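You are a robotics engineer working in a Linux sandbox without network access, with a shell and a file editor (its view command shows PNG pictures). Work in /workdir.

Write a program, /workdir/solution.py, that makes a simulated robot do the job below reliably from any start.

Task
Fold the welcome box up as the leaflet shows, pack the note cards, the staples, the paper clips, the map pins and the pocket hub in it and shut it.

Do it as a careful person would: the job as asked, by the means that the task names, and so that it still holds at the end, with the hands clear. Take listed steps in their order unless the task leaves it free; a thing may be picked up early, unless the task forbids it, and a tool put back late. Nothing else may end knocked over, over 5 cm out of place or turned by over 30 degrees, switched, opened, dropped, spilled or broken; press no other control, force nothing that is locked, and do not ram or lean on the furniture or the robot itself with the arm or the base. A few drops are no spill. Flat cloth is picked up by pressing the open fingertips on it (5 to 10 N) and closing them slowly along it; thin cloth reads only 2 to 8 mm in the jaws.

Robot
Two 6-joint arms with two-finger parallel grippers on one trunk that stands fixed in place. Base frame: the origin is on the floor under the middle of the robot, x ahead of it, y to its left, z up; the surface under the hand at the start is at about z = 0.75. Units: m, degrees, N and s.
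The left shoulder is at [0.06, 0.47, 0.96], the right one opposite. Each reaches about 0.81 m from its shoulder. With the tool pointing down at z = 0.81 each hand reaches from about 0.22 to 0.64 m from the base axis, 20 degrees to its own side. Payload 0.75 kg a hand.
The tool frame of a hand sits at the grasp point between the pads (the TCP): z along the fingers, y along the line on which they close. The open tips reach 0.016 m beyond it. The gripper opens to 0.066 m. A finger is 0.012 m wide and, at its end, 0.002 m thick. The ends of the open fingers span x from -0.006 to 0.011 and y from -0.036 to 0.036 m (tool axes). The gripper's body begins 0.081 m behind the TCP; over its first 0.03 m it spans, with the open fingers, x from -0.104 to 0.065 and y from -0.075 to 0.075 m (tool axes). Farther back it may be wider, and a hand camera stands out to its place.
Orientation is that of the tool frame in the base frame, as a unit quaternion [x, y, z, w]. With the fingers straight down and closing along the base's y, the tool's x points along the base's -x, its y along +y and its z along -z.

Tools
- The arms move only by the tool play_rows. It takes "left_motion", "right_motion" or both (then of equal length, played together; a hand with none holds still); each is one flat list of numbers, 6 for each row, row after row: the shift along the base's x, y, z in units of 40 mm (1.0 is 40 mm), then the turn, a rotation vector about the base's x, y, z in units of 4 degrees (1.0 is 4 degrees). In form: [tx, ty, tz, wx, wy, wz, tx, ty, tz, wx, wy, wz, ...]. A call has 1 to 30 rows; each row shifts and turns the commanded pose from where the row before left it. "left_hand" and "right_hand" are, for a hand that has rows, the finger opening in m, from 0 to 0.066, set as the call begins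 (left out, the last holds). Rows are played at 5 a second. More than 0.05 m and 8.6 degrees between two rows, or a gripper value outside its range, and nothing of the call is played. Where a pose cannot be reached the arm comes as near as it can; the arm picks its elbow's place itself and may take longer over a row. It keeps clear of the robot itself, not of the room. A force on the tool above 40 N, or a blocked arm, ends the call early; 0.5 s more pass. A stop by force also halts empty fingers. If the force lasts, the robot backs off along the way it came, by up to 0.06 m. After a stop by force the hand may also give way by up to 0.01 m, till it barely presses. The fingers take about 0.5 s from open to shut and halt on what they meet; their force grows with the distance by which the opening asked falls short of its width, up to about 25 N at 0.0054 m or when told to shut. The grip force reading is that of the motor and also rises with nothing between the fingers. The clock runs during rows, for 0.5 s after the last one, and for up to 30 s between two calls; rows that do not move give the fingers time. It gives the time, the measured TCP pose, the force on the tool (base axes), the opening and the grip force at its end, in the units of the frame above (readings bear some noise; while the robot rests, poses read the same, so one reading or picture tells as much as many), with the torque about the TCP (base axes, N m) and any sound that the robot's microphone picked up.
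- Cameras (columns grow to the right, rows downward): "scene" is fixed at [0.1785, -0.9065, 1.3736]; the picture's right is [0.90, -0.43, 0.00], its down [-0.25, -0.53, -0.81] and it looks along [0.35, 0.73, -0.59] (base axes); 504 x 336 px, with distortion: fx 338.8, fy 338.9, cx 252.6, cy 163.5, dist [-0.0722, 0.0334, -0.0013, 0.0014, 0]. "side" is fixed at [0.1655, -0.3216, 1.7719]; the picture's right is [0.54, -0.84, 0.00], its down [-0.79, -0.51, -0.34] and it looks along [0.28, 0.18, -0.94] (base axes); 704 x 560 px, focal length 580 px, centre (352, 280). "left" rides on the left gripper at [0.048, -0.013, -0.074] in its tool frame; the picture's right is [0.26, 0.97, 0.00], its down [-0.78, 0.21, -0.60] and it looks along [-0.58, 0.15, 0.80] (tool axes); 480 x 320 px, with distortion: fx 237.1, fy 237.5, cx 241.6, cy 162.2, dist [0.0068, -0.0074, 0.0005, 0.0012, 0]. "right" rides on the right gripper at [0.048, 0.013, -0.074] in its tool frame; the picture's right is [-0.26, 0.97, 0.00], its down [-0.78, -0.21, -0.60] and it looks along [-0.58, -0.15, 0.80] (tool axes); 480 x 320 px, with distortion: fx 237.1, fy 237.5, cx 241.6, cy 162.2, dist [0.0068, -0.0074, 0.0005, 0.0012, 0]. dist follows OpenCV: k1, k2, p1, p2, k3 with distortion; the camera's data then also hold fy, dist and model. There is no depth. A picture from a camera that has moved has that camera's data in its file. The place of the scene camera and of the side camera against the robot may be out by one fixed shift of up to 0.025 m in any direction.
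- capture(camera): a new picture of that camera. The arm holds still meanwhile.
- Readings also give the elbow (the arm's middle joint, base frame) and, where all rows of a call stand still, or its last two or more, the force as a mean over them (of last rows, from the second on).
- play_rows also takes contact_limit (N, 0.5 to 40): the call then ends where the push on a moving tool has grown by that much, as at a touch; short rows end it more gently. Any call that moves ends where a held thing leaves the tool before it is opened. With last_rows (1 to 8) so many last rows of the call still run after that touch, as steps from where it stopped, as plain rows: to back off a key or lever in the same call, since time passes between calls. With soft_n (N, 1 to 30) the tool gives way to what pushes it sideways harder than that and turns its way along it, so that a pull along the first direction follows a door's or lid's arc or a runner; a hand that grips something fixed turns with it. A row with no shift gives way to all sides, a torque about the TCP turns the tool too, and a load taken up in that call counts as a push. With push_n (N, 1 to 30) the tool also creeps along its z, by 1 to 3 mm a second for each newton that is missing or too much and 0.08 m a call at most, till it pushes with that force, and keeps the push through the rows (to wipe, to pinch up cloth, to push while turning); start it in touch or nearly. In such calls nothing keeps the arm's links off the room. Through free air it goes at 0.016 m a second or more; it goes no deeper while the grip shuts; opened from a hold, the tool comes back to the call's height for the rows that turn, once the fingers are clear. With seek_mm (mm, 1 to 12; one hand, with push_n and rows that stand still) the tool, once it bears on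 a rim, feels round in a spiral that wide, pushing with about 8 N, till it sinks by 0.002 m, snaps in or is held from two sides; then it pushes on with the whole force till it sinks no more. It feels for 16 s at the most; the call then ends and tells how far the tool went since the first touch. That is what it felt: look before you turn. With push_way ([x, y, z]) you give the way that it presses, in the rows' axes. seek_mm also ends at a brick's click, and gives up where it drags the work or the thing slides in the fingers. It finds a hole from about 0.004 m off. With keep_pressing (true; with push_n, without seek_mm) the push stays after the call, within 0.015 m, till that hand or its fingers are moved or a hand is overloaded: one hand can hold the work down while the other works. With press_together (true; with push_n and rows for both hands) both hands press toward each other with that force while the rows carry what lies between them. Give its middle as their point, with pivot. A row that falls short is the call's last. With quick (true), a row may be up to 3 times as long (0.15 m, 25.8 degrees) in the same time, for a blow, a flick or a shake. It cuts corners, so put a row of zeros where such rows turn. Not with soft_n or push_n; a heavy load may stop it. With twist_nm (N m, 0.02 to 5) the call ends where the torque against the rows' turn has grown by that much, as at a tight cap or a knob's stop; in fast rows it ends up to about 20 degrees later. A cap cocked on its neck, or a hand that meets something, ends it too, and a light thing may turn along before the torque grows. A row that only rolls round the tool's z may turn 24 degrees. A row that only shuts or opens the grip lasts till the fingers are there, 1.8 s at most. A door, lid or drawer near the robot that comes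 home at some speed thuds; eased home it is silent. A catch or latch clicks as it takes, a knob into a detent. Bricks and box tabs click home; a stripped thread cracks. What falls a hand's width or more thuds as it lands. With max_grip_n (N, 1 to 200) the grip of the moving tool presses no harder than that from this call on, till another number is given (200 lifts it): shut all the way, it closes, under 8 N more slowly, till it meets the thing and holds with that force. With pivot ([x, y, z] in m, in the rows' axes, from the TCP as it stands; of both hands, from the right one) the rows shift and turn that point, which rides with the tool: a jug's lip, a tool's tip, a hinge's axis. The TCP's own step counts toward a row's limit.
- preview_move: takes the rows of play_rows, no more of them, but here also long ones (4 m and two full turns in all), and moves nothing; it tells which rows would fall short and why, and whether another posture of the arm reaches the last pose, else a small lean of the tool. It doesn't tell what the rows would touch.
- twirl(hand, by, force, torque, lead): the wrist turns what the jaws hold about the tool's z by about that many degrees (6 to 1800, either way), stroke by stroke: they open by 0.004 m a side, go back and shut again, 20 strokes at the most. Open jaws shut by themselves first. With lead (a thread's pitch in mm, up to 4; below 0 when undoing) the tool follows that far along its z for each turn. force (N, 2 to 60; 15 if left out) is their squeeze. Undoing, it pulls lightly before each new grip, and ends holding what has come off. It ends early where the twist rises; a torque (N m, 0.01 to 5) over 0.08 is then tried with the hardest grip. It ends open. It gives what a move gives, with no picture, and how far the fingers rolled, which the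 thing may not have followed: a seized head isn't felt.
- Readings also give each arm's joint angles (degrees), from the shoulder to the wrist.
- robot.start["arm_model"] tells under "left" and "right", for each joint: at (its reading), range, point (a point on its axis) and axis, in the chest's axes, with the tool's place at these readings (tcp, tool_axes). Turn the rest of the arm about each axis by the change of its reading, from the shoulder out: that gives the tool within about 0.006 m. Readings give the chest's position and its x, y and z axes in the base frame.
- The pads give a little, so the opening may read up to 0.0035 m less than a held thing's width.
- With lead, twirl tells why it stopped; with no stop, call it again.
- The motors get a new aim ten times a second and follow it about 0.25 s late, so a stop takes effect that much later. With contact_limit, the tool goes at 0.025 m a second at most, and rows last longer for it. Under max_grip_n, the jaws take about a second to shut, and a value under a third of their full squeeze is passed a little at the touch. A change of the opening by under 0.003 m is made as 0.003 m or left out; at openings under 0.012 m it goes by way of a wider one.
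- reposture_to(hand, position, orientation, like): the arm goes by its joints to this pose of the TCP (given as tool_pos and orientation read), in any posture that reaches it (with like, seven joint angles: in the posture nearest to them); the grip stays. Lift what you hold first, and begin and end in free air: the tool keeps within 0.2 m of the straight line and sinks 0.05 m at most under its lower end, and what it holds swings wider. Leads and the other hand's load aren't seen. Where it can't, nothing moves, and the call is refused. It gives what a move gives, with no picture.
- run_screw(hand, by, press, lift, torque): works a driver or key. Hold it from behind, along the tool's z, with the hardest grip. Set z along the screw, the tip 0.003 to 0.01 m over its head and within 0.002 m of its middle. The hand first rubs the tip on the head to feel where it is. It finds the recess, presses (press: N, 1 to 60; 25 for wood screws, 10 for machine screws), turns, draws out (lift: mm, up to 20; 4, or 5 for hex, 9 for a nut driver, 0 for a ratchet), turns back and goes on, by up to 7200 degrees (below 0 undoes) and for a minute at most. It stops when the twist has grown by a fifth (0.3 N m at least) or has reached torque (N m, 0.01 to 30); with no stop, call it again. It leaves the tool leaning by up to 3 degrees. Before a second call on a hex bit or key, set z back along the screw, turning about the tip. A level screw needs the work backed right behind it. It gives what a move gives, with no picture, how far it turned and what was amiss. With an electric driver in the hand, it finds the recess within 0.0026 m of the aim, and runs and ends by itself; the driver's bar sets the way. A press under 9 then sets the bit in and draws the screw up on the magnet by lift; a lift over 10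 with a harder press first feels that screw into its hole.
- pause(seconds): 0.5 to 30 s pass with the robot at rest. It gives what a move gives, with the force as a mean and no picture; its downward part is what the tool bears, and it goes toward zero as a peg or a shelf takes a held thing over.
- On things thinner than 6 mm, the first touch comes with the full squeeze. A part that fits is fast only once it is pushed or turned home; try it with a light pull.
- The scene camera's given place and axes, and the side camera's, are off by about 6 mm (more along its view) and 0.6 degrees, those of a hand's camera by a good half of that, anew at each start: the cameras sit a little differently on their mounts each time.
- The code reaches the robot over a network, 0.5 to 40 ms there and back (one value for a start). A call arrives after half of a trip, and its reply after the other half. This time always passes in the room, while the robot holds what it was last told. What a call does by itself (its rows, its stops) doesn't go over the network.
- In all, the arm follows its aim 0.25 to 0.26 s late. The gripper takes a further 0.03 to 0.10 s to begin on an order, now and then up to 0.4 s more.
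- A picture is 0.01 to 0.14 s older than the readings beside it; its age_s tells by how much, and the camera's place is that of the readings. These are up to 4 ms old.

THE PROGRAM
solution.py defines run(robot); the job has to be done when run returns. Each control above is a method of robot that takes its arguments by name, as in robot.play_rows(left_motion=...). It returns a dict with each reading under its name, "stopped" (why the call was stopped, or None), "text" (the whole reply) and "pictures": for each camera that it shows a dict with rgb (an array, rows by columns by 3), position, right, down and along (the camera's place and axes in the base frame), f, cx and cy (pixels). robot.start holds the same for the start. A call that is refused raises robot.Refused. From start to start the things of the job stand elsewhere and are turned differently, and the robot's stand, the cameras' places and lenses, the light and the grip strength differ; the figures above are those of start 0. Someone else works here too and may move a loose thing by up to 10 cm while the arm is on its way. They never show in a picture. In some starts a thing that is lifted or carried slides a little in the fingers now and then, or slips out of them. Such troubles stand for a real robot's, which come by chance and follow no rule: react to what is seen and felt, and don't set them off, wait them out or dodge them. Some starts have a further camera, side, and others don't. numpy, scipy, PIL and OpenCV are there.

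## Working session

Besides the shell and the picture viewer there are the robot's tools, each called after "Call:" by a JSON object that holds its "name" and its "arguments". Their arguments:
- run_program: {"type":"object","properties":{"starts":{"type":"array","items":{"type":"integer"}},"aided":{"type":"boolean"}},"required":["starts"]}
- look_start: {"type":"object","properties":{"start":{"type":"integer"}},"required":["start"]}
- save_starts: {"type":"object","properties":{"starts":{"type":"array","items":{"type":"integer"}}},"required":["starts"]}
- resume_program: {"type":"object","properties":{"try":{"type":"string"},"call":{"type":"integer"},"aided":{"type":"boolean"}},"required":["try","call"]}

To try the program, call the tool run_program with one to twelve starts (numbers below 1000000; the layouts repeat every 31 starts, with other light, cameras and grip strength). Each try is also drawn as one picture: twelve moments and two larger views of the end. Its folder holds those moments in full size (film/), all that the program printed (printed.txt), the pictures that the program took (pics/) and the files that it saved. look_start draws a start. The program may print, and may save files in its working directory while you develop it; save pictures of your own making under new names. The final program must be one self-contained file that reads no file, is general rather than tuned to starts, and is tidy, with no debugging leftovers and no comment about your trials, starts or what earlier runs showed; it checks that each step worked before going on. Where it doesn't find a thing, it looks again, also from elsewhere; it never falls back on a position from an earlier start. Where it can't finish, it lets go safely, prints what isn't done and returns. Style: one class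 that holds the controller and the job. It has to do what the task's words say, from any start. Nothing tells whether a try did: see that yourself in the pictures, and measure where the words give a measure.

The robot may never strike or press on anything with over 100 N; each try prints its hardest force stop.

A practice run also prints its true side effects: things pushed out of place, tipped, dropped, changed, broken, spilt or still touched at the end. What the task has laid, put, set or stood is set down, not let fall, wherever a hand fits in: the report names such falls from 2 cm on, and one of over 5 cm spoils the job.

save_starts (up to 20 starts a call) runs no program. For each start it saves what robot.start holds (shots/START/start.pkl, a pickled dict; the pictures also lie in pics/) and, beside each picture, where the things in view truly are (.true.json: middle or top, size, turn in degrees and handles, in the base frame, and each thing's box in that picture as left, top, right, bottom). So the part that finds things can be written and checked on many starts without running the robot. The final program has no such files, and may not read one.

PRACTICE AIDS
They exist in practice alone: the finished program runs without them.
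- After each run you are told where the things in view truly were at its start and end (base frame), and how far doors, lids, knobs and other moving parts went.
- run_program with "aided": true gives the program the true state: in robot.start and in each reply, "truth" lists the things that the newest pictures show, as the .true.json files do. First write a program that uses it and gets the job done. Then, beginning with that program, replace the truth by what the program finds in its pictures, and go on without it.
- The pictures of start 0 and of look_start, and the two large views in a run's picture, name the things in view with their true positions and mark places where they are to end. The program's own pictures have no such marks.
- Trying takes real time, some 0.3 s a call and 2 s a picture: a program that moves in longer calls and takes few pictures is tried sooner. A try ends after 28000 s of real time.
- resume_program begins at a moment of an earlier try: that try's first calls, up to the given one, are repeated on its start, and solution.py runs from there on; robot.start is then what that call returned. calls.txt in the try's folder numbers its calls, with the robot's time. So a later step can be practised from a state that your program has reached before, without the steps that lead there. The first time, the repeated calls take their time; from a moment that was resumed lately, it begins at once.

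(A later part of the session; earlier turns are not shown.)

```bash
cd /workdir && ls && wc -l p/*.py
```

```text
__pycache__
ed.py
lib.py
m1.py
m2.py
m3.py
mk
mock.py
o
p
pics
runs
shots
show.py
solution.py
src
start0
t1.py
t10.py
t11.py
t12.py
t13.py
t14.py
t15.py
t16.py
t17.py
t18.py
t19.py
t2.py
t20.py
t3.py
t4.py
t5.py
t6.py
t7.py
t8.py
t9.py
v
  297 p/1geom.py
  187 p/1see.py
  255 p/2arm.py
  174 p/3see.py
  230 p/4job.py
  147 p/5front.py
   82 p/dev.py
   12 p/x.py
 1384 total
```

```bash
cd /workdir && cat p/1geom.py
```

```text
"""Folds a roll-end mailer box, packs five goods into it and shuts it."""
import re
from contextlib import suppress
from functools import lru_cache
from itertools import product
from types import SimpleNamespace as Rec

import cv2
import numpy as np
from scipy.ndimage import gaussian_filter1d
from scipy.optimize import least_squares
from scipy.spatial import cKDTree
from scipy.spatial.transform import Rotation

rad, deg, norm = np.radians, np.degrees, np.linalg.norm
TABLE = 0.75
TRAY = np.array([0.085, 0.15, 0.008])                     # half width, half length, height
OTHER = {"left": "right", "right": "left"}

# The arms: shoulders, joint signs, limits and axes, link masses (link, kg, centre).
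SHOULDER = {"left": np.array([0.06, 0.47, 0.96]), "right": np.array([0.06, -0.47, 0.96])}
JOINT_SIGN = {"left": np.array([-1.0, 1, 1, -1, 1, -1]), "right": np.ones(6)}
JOINT_LOW = rad([-175, -104, 2, -175, -105, -175])
JOINT_HIGH = rad([175, 70, 178, 175, 126, 175])
JOINT_AXIS = (2, 1, 1, 2, 1, 2)
MASSES = ((1, 0.79, (0.02, 0, 0.22)), (2, 0.32, (0, 0, 0.105)), (3, 0.41, (0, 0, 0.05)),
          (4, 0.12, (0, 0, 0.047)), (5, 0.6, (-0.012, 0, -0.11)))
GIVE = np.array([1.0, 0.27, 0.27, 2.0, 1.1, 5])           # degrees per N m of a push
SAG = np.array([0, 0.17, 0.22, 1.0, 0.6, 5])              # degrees per N m of these masses
STICK = np.array([0.25, 0.1, 0.22, 0.1, 0.13, 0.25])      # degrees lost to friction
STICK_LOAD = np.array([0, 0.095, 0.07, 0, 0, 0])          # more of them per N m
TIP, WIDE = 0.016, 0.066                                  # fingertip beyond the TCP; full opening
GOOD, POOR = -6, -45                                      # scores of a way that needs no bettering, and of a useless one

# The blank, lying flat: origin under the middle of its floor, y toward the lid.
BOARD = 0.0028
FLOOR_HOLDS = [(x, y, BOARD) for x, y in ((0, 0.02), (0, 0.05), (0.035, 0.02), (-0.035, 0.02), (0, 0.072), (0, -0.01))]

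# Rolling the front wall shut: the outer fingertip out from and above its crease, tilt, opening, push inward and down.
LOCKING = [(0.1, 0.034, 50, 0.042, 0, 0), (0.05, 0.033, 50, 0.042, 2, 0), (0.03, 0.024, 50, 0.058, 4, 0),
           (0.015, 0.024, 50, 0.058, 5, 2), (0.004, 0.024, 50, 0.058, 5, 3), (0.003, 0.025, 38, 0.054, 4, 5),
           (0.003, 0.026, 25, 0.051, 3, 8), (0.003, 0.024, 17, 0.047, 2, 9), (0.003, 0.021, 10, 0.042, 2, 8),
           (0.003, 0.016, 3, 0.035, 2, 5), (0.002, 0.011, -4, 0.026, 2, 3), (0.002, 0.008, -4, 0.026, 2, 7),
           (0.002, 0.008, -4, 0.009, 0, 10)]
# Bringing the lid over: the angles of the back wall and the lid, the fingertips' way along the lid, the tool's tilt.
SWEEP = [(60, 8, 0.11, 65), (80, 12, 0.08, 60), (87, 20, 0.07, 55), (87, 40, 0.075, 45), (86, 55, 0.08, 38), (85, 70, 0.09, 30)]


def both_sides(half):
    return half + [(-x, y) for x, y in half[::-1]]


def blank_panels():
    """Each panel's parent, a point of its crease, its way out from there, and its outline."""
    panels = {
        "floor": (None, (0, 0), (1, 0), both_sides([(0.1015, -0.0816), (0.1015, 0.0816)])),
        "front wall": ("floor", (0, -0.0816), (0, -1), both_sides([(0.1023, -0.1295), (0.1023, -0.0816)])),
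        "wall top": ("front wall", (0, -0.1295), (0, -1), both_sides([(0.099, -0.1364), (0.099, -0.1295)])),
        "inner wall": ("wall top", (0, -0.1364), (0, -1), both_sides(
            [(0.039, -0.1835), (0.041, -0.1868), (0.072, -0.1868), (0.074, -0.1835), (0.0954, -0.1835), (0.099, -0.1364)])),
        "back wall": ("floor", (0, 0.0816), (0, 1), both_sides([(0.101, 0.0816), (0.101, 0.1291)])),
        "lid": ("back wall", (0, 0.1291), (0, 1), both_sides([(0.0968, 0.1291), (0.0968, 0.2823)])),
        "lid flap": ("lid", (0, 0.2823), (0, 1), both_sides([(0.0922, 0.2823), (0.08, 0.321)])),
    }
    paired = {
        "side": ("floor", (0.1015, 0), (1, 0),
                 [(0.1015, -0.0782), (0.149, -0.0782), (0.149, 0.0782), (0.1015, 0.0782)]),
        "front ear": ("side", (0.126, -0.0782), (0, -1),
                      [(0.1045, -0.1395), (0.1374, -0.1395), (0.1475, -0.1187), (0.1475, -0.0782),
                       (0.1045, -0.0782)]),
        "back ear": ("side", (0.126, 0.0782), (0, 1),
                     [(0.1045, 0.0782), (0.1475, 0.0782), (0.1475, 0.113), (0.137, 0.132), (0.1045, 0.132)]),
        "lid wing": ("lid", (0.0968, 0.219), (1, 0),
                     [(0.0968, 0.135), (0.1087, 0.139), (0.121, 0.1494), (0.131, 0.1643), (0.137, 0.1785),
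                      (0.137, 0.259), (0.0968, 0.2745)]),
    }
    for side, s in (("right ", 1), ("left ", -1)):
        for name, (parent, at, out, outline) in paired.items():
            panels[side + name] = (side + parent if parent == "side" else parent, (s * at[0], at[1]),
                                   (s * out[0], out[1]), [(s * x, y) for x, y in outline[::s]])
    return {name: Rec(parent=parent, outline=np.array(outline),
                      extent=((*np.min(outline, 0), 0), (*np.max(outline, 0), BOARD)),
                      crease=pose([*at, BOARD / 2], rot_z(np.arctan2(out[1], out[0]))))
            for name, (parent, at, out, outline) in panels.items()}


def rot_x(a):
    c, s = np.cos(a), np.sin(a)
    return np.array([[1, 0, 0], [0, c, -s], [0, s, c]])


def rot_y(a):
    c, s = np.cos(a), np.sin(a)
    return np.array([[c, 0, s], [0, 1, 0], [-s, 0, c]])


def rot_z(a):
    c, s = np.cos(a), np.sin(a)
    return np.array([[c, -s, 0], [s, c, 0], [0, 0, 1]])


def rot_vector(R):
    return cv2.Rodrigues(np.array(R, float))[0].ravel()


def rot_matrix(v):
    return cv2.Rodrigues(np.array(v, float))[0]


def pose(p=(0, 0, 0), R=np.eye(3)):
    T = np.eye(4)
    T[:3, :3], T[:3, 3] = R, p
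    return T


def inverse(T):
    return pose(-T[:3, :3].T @ T[:3, 3], T[:3, :3].T)


def apply(T, points):
    return np.asarray(points, float) @ T[:3, :3].T + T[:3, 3]


def unit(v):
    return np.asarray(v, float) / norm(v)


def wrap(a):
    return (a + np.pi) % (2 * np.pi) - np.pi


def heading(T):
    return np.arctan2(T[1, 0], T[0, 0])


def axes(z, y):
    """The orientation with this z axis and its y axis nearest to the given one."""
    z = unit(z)
    y = unit(np.asarray(y, float) - z * np.dot(y, z))
    return np.c_[np.cross(y, z), y, z]


def blend(A, B, s):
    turn = rot_matrix(rot_vector(B[:3, :3] @ A[:3, :3].T) * s)
    return pose(A[:3, 3] + (B[:3, 3] - A[:3, 3]) * s, turn @ A[:3, :3])


def in_rows(start, path, speed, spin):
    """The poses, five a second, that follow a path at these speeds (m/s, degrees/s)."""
    rows = []
    for goal in path:
        seconds = max(norm(goal[:3, 3] - start[:3, 3]) / speed,
                      deg(norm(rot_vector(goal[:3, :3] @ start[:3, :3].T))) / spin)
        n = max(1, int(np.ceil(5 * seconds)))
        rows += [blend(start, goal, (i + 1) / n) for i in range(n)]
        start = goal
    return rows


def as_rows(poses):
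    return [float(v) for A, B in zip(poses, poses[1:])
            for v in (*(B[:3, 3] - A[:3, 3]) / 0.04, *deg(rot_vector(B[:3, :3] @ A[:3, :3].T)) / 4)]


def tip_at(frame, point, R, tool_point=(0, 0, TIP)):
    """The tool pose that puts a point of the tool on a point of the frame, turned by R in that frame."""
    return frame @ pose(np.asarray(point, float) - R @ np.asarray(tool_point, float), R)


def leaning(hand, point, tilt, roll=0, swing=0):
    """The fingertips on a point, the tool tilted back toward its shoulder or, by swing, past it."""
    out = point - SHOULDER[hand]
    return tip_at(pose(), point, rot_z(np.arctan2(out[1], out[0]) + rad(swing)) @ rot_y(-rad(tilt)) @ DOWN @ rot_z(rad(roll)))


def nearer_hand(T):
    return "left" if T[1, 3] > 0 else "right"


def link_frames(hand, q):
    frames = [pose(SHOULDER[hand], rot_z(q[0]))]
    for p, R in (((0, 0, 0), rot_y(q[1])), ((0.05955, 0, 0.3), rot_y(q[2])), ((0, 0, 0.2), rot_z(q[3])),
                 ((0, 0, 0.1), rot_y(q[4])), ((0, 0, 0.1998), rot_z(q[5]))):
        frames.append(frames[-1] @ pose(p, R))
    return frames


def forward(hand, q):
    return link_frames(hand, q)[-1]


def joints_for(hand, T, near=None):
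    """The joint angles of a tool pose, or None where it is too far."""
    wrist = T[:3, 3] - 0.1998 * T[:3, 2] - SHOULDER[hand]
    upper, fore, crook = np.hypot(0.05955, 0.3), 0.3, np.arctan2(0.05955, 0.3)
    c = (wrist @ wrist - upper ** 2 - fore ** 2) / (2 * upper * fore)
    if abs(c) > 0.985:
        return None
    bend = np.arccos(c)
    q1 = np.arctan2(wrist[1], wrist[0])
    q2 = np.arctan2(norm(wrist[:2]), wrist[2]) - np.arctan2(fore * np.sin(bend), upper + fore * c) - crook
    M = (rot_z(q1) @ rot_y(q2 + bend + crook)).T @ T[:3, :3]
    q = np.array([q1, q2, bend + crook, np.arctan2(M[1, 2], M[0, 2]), np.arccos(np.clip(M[2, 2], -1, 1)),
                  np.arctan2(M[2, 1], -M[2, 0])])
    if near is None:
        return q if abs(q[3]) < rad(110) else wrap(q + [0, 0, 0, np.pi, -2 * q[4], np.pi])
    both = (q, q + [0, 0, 0, np.pi, -2 * q[4], np.pi])
    return min((near + wrap(x - near) for x in both), key=lambda x: np.abs(x - near).sum())


def joint_room(q):
    return -99 if q is None else deg(min((q - JOINT_LOW).min(), (JOINT_HIGH - q).min()))


def ease(q):
    """Scores a posture: zero where it is well clear of the joints' limits, the straight wrist and the straight elbow."""
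    if q is None:
        return -np.inf
    return min(0, joint_room(q) - 15) + 0.5 * min(0, deg(q[4]) - 20) + 0.3 * min(0, deg(q[2]) - 55) - 0.5 * abs(q[5])


def joint_path(hand, poses, q=None):
    """Joint angles along poses, with more rows where the wrist swings; None where the arm can't follow."""
    path = []
    for T in poses:
        goals = [T]
        while goals:
            new = joints_for(hand, goals[-1], q)
            if joint_room(new) < 4 or new[4] < rad(7) or len(goals) > 4:
                return None
            if q is not None and np.abs(new - q).max() > rad(10):
                goals.append(blend(forward(hand, q), goals[-1], 0.5))
            else:
                q = new
                path.append(q)
                goals.pop()
    return path


def joint_torques(frames, link, point, force):
    """What a force at a point of a link asks of each joint."""
    return np.array([np.cross(point - T[:3, 3], force) @ T[:3, k] if j <= link else 0.0
                     for j, (T, k) in enumerate(zip(frames, JOINT_AXIS))])


def weight_torques(frames):
    return sum(joint_torques(frames, link, apply(frames[link], centre), (0, 0, -9.81 * mass))
               for link, mass, centre in MASSES)


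def panel_frames(place, angles):
    """For each panel, what takes its points from the flat blank to the room."""
    frames = {}
    for name, panel in PANELS.items():
        frames[name] = place if panel.parent is None else (
            frames[panel.parent] @ panel.crease @ pose(R=rot_y(-rad(angles[name]))) @ inverse(panel.crease))
    return frames


@lru_cache(None)
def hand_points(opening):
    """Points on the fingers, and points on the rest of the hand, in the tool frame."""
    fingers = [(0.0025 + sx * (0.0055 + 0.33 * min(d, 0.068)), sy * (opening / 2 + y), TIP - d)
               for d in (0, 0.012, 0.024, 0.036, 0.05, 0.07, 0.09) for sx in (-1, 0, 1) for sy in (-1, 1)
               for y in (0.1 * d, min(0.0017 + 0.45 * d, 0.017 + 0.14 * d))]
    body = [(x, y, z) for x in (-0.024, 0.028) for y in np.linspace(-0.072, 0.072, 7) for z in (-0.075, -0.11)]
    body += [(x, y, z) for y in (-0.025, 0.025) for x, z in (
        (0.065, -0.078), (0.06, -0.105), (-0.07, -0.1), (-0.095, -0.09), (-0.115, -0.085), (-0.125, -0.12),
        (-0.095, -0.15), (-0.06, -0.17), (0.035, -0.14), (0.035, -0.17), (0.03, -0.21), (-0.03, -0.21))]
    return np.array(fingers), np.array(body)


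def arm_points(hand, q, opening):
    """Points on the fingers, and points on the rest of the hand and the forearm, in the room."""
    frames = link_frames(hand, q)
    fingers, body = (apply(frames[5], points) for points in hand_points(round(opening, 3)))
    forearm = [(x, y, z) for z in (0, 0.06, 0.12, 0.18, 0.24, 0.29) for x, y in ((0.03, 0), (-0.02, 0.04), (-0.02, -0.04))]
    return fingers, np.vstack([body, apply(frames[2], forearm)])


def outside(points, low, high):
    """How far points lie outside a box with these corners; below zero inside it."""
    over = np.maximum(np.asarray(low) - points, points - np.asarray(high))
    return norm(np.maximum(over, 0), axis=-1) + np.minimum(over.max(-1), 0)


def jaw_gap(length, pin, angle, tilt):
    """The opening that holds a panel at an angle, one fingertip resting this far inside its crease."""
    a, t = rad(angle), rad(tilt)
    if angle - tilt > 84:                                 # the other one's tip is on the panel's face
        return (BOARD / 2 * (1 + np.cos(a)) + pin * np.sin(a)) / np.sin(a - t)
    return (pin * np.cos(t) + length * np.cos(a - t) + BOARD / 2 * (np.sin(a - t) - np.sin(t))
            - 0.1 * (length * np.sin(a - t) - pin * np.sin(t)))


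class Trouble(Exception):
    """A step can't be done or didn't work."""
```

```bash
cd /workdir && cat p/2arm.py
```

```text
class BoxPacker:
    """Drives both arms, keeps a model of the box and the goods up to date, and does the job."""

    def __init__(self, robot):
        self.robot = robot
        self.reading = robot.start
        self.arm = {hand: Rec(mount=np.eye(4), offset=np.zeros(6), eye=np.eye(4), slack=np.zeros(6), lag=np.zeros(6),
                              force=np.zeros(3), opening=WIDE, busy=False, command=None, q=self.read_joints(hand))
                    for hand in SHOULDER}
        self.place = None
        self.angle = {name: 0.0 for name in PANELS}
        self.keep = 0.59
        self.bar = POOR
        self.clicks = 0
        self.tray = None
        self.near_limit = ([0], [0.2])
        self.far_limit = ([0], [0.55])

    # ------------------------------------------------------------------ the arms

    def call(self, control, **arguments):
        reply = getattr(self.robot, control)(**arguments)
        if "left_tool_pos" in reply:
            self.reading = reply
        self.clicks += str(reply.get("heard")).count("click")
        return reply

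    def read_pose(self, hand):
        return pose(self.reading[hand + "_tool_pos"],
                    Rotation.from_quat(self.reading[hand + "_orientation"]).as_matrix())

    def read_joints(self, hand):
        return rad(np.array(self.reading[hand + "_joint angles"])[[0, 1, 3, 4, 5, 6]]) * JOINT_SIGN[hand]

    def joints(self, hand):
        """The joint angles at which a faultless arm would have its tool where this one's is."""
        arm, read = self.arm[hand], self.read_joints(hand)
        q = joints_for(hand, arm.mount @ self.read_pose(hand), read)
        return (read if q is None else q) + arm.offset

    def command_for(self, hand, q):
        return inverse(self.arm[hand].mount) @ forward(hand, q - self.arm[hand].offset)

    def tool(self, hand):
        return forward(hand, self.joints(hand))

    def aim(self, hand):
        return forward(hand, self.arm[hand].q)

    def opening(self, hand):
        return self.reading[hand + "_opening"]

    def reposture(self, hand, q):
        """Goes by the joints; this also makes the commanded pose known, from which rows count."""
        arm = self.arm[hand]
        T = self.command_for(hand, q)
        reply = self.call("reposture_to", hand=hand, position=T[:3, 3].tolist(),
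                          orientation=Rotation.from_matrix(T[:3, :3]).as_quat().tolist(),
                          like=np.insert(deg((q - arm.offset) * JOINT_SIGN[hand]), 2, 0).tolist())
        if reply["stopped"]:
            self.settle()
            raise Trouble(f"the {hand} arm stopped: {reply['stopped']}")
        arm.command, arm.q, arm.force = T, q, np.zeros(3)

    def settle(self):
        """After a stop the commands are where the arms have got to."""
        for hand, arm in self.arm.items():
            arm.command, arm.q, arm.force = self.holding(hand), self.joints(hand), np.zeros(3)

    def holding(self, hand):
        """The command that keeps an arm where it is against its own weight."""
        q = self.read_joints(hand)
        sag = rad(SAG * weight_torques(link_frames(hand, q)))
        return forward(hand, q - sag) @ inverse(forward(hand, q)) @ self.read_pose(hand)

    def true_up(self, hand):
        """In free air, what the tool is off its aim tells how far the command is from what it was taken to be."""
        arm, tool, aim = self.arm[hand], self.tool(hand), self.aim(hand)
        if norm(self.reading[hand + "_ft_force"]) < 15:
            arm.command = pose(arm.command[:3, 3] + tool[:3, 3] - aim[:3, 3], tool[:3, :3] @ aim[:3, :3].T @ arm.command[:3, :3])

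    def sync(self, hand):
        self.reposture(hand, self.joints(hand) - rad([0, 1.5, 0, 0, 0, 0]))

    def play(self, hand, path, opening=None, force=None, **options):
        """Plays joint angles as rows, allowing for sag and friction; force is what the fingertips are to exert."""
        arm = self.arm[hand]
        before = arm.force
        if force is not None:
            arm.force = np.array(force, float)
        if not before.any():
            arm.lag = np.zeros(6)
        if opening is not None:
            options[hand + "_hand"] = arm.opening = float(np.clip(opening, 0, WIDE))
        commands = [arm.command]
        for i, q in enumerate(path):
            frames = link_frames(hand, q)
            weight = weight_torques(frames)
            force = before + (arm.force - before) * min(1, (i + 1) / min(3, len(path)))
            push = joint_torques(frames, 5, apply(frames[5], (0, 0, TIP)), force)
            step = (q - arm.q) / rad(0.15)
            arm.slack = np.clip(step, -0.5, 0.5) if arm.force[2] < -4 else np.clip(arm.slack + step, -1, 1)
            lead = (STICK + STICK_LOAD * abs(weight - 1.4 * push)) * arm.slack + GIVE * push - SAG * weight
            for goal in in_rows(arm.command, [self.command_for(hand, q + arm.lag + rad(lead))], 0.24, 42):
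                commands.append(goal)
                arm.q, arm.command = q, goal
        while len(commands) > 1:
            reply = self.call("play_rows", **{hand + "_motion": as_rows(commands[:31])}, **options)
            options.pop(hand + "_hand", None)
            done = 30
            if "left the tool" in str(reply["stopped"]):  # a panel gave way: both arms take up their loads again
                done = int(re.search(r"row (\d+)", reply["stopped"])[1])
                back = {hand: commands[done], OTHER[hand]: self.arm[OTHER[hand]].command}
                reply = self.call("play_rows", **{h + "_motion": as_rows([blend(self.holding(h), T, s / 3) for s in range(4)])
                                                  for h, T in back.items()})
            if reply["stopped"] or any("out of reach" in key for key in reply):
                self.settle()
                raise Trouble(f"the {hand} arm stopped: {reply['stopped'] or 'a row fell short'}")
            commands = commands[done:]

    def move(self, hand, *poses, speed=0.1, spin=30, **options):
        """Goes straight through the poses."""
        path = joint_path(hand, in_rows(self.aim(hand), poses, speed, spin), self.arm[hand].q)
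        if path is None:
            raise Trouble(f"the {hand} arm can't follow its path")
        self.play(hand, path, **options)

    def stay(self, hand, rows=1, **options):
        self.play(hand, [self.arm[hand].q] * rows, **options)

    def wait(self, seconds):
        self.call("pause", seconds=seconds)

    def room(self, hand, path, opening, others=None, touch=0):
        """The least clearance along a path; below the height of touch the fingers may meet the box and the table."""
        parts = [arm_points(hand, q, opening) for q in path[::max(1, len(path) // 10)] + path[-1:]]
        fingers, body = (np.vstack(part) for part in zip(*parts))
        whole = np.vstack([fingers, body])
        loose = np.vstack([fingers[fingers[:, 2] > touch], body])
        gaps = [self.furniture_room(whole), loose[:, 2].min() - TABLE - 0.002,
                np.maximum(self.table_room(fingers) - 0.005, 3 * (fingers[:, 2] - TABLE - 0.006)).min()]
        if self.place is not None:
            for name, frame in panel_frames(self.place, self.angle).items():
                gaps.append(outside(apply(inverse(frame), loose), *PANELS[name].extent).min() - 0.005)
        if others is None:
            others = self.cloud(OTHER[hand], [self.arm[OTHER[hand]].q], self.arm[OTHER[hand]].opening)
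        if len(others):
            gaps.append(cKDTree(others).query(whole, distance_upper_bound=0.1)[0].min() - 0.04)
        return np.nanmin(gaps)

    @staticmethod
    def cloud(hand, path, opening):
        return np.vstack([np.vstack(arm_points(hand, q, opening)) for q in path[::max(1, len(path) // 6)] + path[-1:]])

    def furniture_room(self, points, under=0):
        """How far points stay from the robot's stand (above this height), the tray, and the back of the table."""
        x, y, z = points.T
        gaps = [np.maximum(x - np.where(z < under, 0.08, 0.198), z - 0.865), np.interp(y, *self.far_limit) - x + 0.7 * (z - TABLE)]
        if self.tray is not None:
            gaps += [outside(apply(inverse(self.tray), points), -size - (0, 0, 1), size) for size in (TRAY + (0.004, 0.004, 0), TRAY + (-0.015, -0.015, 0.017))]
        return np.min(gaps)

    def table_room(self, points):
        return points[:, 0] - np.interp(points[:, 1], *self.near_limit)

    def route(self, hand, goal, height, opening):
        """Joint angles up to a height, over, and down to the goal; None where something is in the way."""
        def raised(T):
            return pose((0, 0, max(0, height - T[2, 3]))) @ T

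        start = self.aim(hand)
        up = joint_path(hand, in_rows(start, [raised(start)], 0.15, 30), self.arm[hand].q) or [self.arm[hand].q]
        down = joint_path(hand, [goal] + in_rows(goal, [goal, raised(goal)], 0.12, 30)) or joint_path(hand, [goal])
        if down is None:
            return None
        change = down[-1] - up[-1]
        n = 1 + int(max(deg(np.abs(change[[0, 3, 4, 5]]).sum() + abs(change[1] + change[2])) / 7.5,
                        deg(np.abs(change[:3]).max()) / 3.5))
        over = [up[-1] + change * i / n for i in range(n + 1)]
        lifted = [joints_for(hand, raised(forward(hand, q)), q) for q in over]
        if all(joint_room(q) > 2 and q[4] > rad(7) for q in lifted):
            over = lifted
        least = min(0, self.room(hand, up[-1:], opening), self.room(hand, down[-1:], opening))
        return (up, over, down[::-1]) if self.room(hand, over, opening) >= least - 1e-4 else None

    def travel(self, hand, goal, height=0.84, **options):
        opening = options.get("opening", self.arm[hand].opening)
        if joints_for(hand, goal) is None:
            raise Trouble(f"the {hand} arm doesn't reach that far")
        self.make_room(hand, np.linspace(self.arm[hand].q, joints_for(hand, goal), 6).tolist())
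        for more in (0, 0.04, 0.08, 0.14, 0.2):
            route = self.route(hand, goal, height + more, opening)
            if route:
                break
        else:
            raise Trouble(f"the {hand} arm finds no way")
        up, over, down = route
        self.play(hand, up + over[1:-1] + down[:1], **options)
        self.true_up(hand)
        if np.abs(down[-1] - down[0]).max() > 1e-3:
            self.play(hand, down)
            self.true_up(hand)

    def park(self, hand):
        goal = leaning(hand, SHOULDER[hand] * (1, 0.9, 1) + (0.27, 0, 0), 10)
        if norm(goal - self.aim(hand)) > 0.02:
            self.travel(hand, goal, 0.9)

    def make_room(self, hand, path):
        """Parks the other arm if it is idle and near this path."""
        other = self.arm[OTHER[hand]]
        gap = cKDTree(self.cloud(OTHER[hand], [other.q], WIDE)).query(self.cloud(hand, path[1:], WIDE))[0].min()
        if gap < 0.05 and not other.force.any() and not other.busy:
            self.arm[hand].busy = True
            try:
                self.park(OTHER[hand])
            finally:
                self.arm[hand].busy = False

    def best(self, ways, pose_of, steps, opening, anchors=(), others=(), touch=np.inf):
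        """The way that its arm follows most easily, the other hand holding the box at one of the anchors; or None."""
        for way in ways:
            way.score = -way.cost
            for step in (steps[-1], steps[0], steps[len(steps) // 2]):
                if way.score > self.bar:
                    way.score = min(way.score, ease(joints_for(way.hand, pose_of(way, *step))) - way.cost)
        found, bar = None, self.bar
        for way in sorted(ways, key=lambda way: -way.score):
            if way.score <= self.bar:
                break
            way.poses = [pose_of(way, *step) for step in steps]
            way.path = joint_path(way.hand, in_rows(way.poses[0], way.poses, 0.2, 40))
            if way.path:
                way.score = min(map(ease, way.path)) - way.cost - 0.5 * np.abs(np.diff(way.path, axis=0)).sum()
                room = self.room(way.hand, way.path, opening, others, touch) if way.score > self.bar else -1
                way.score += 2000 * min(0, room - 0.006)
                if room > -0.005 and way.score > self.bar and (not anchors or self.anchored(way, opening, anchors)):
                    found, self.bar = way, way.score
        self.bar = bar
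        return found

    def press(self, hand, newtons):
        """Bears down with the fingertips, which are in touch; the aim counts from where they really rest."""
        arm = self.arm[hand]
        self.stay(hand, 2, force=(0, 0, -0.5 * newtons))
        arm.lag = self.joints(hand) - arm.q
        self.stay(hand, 2, force=(0, 0, -newtons))

    def catch_up(self, hand):
        """Makes up for most of what a loaded arm trails its aim, unless it pushes hard already."""
        arm = self.arm[hand]
        if norm(self.reading[hand + "_ft_force"]) < 20:
            arm.lag = arm.lag + 0.6 * np.clip(arm.q - self.joints(hand), -rad(2), rad(2))
```

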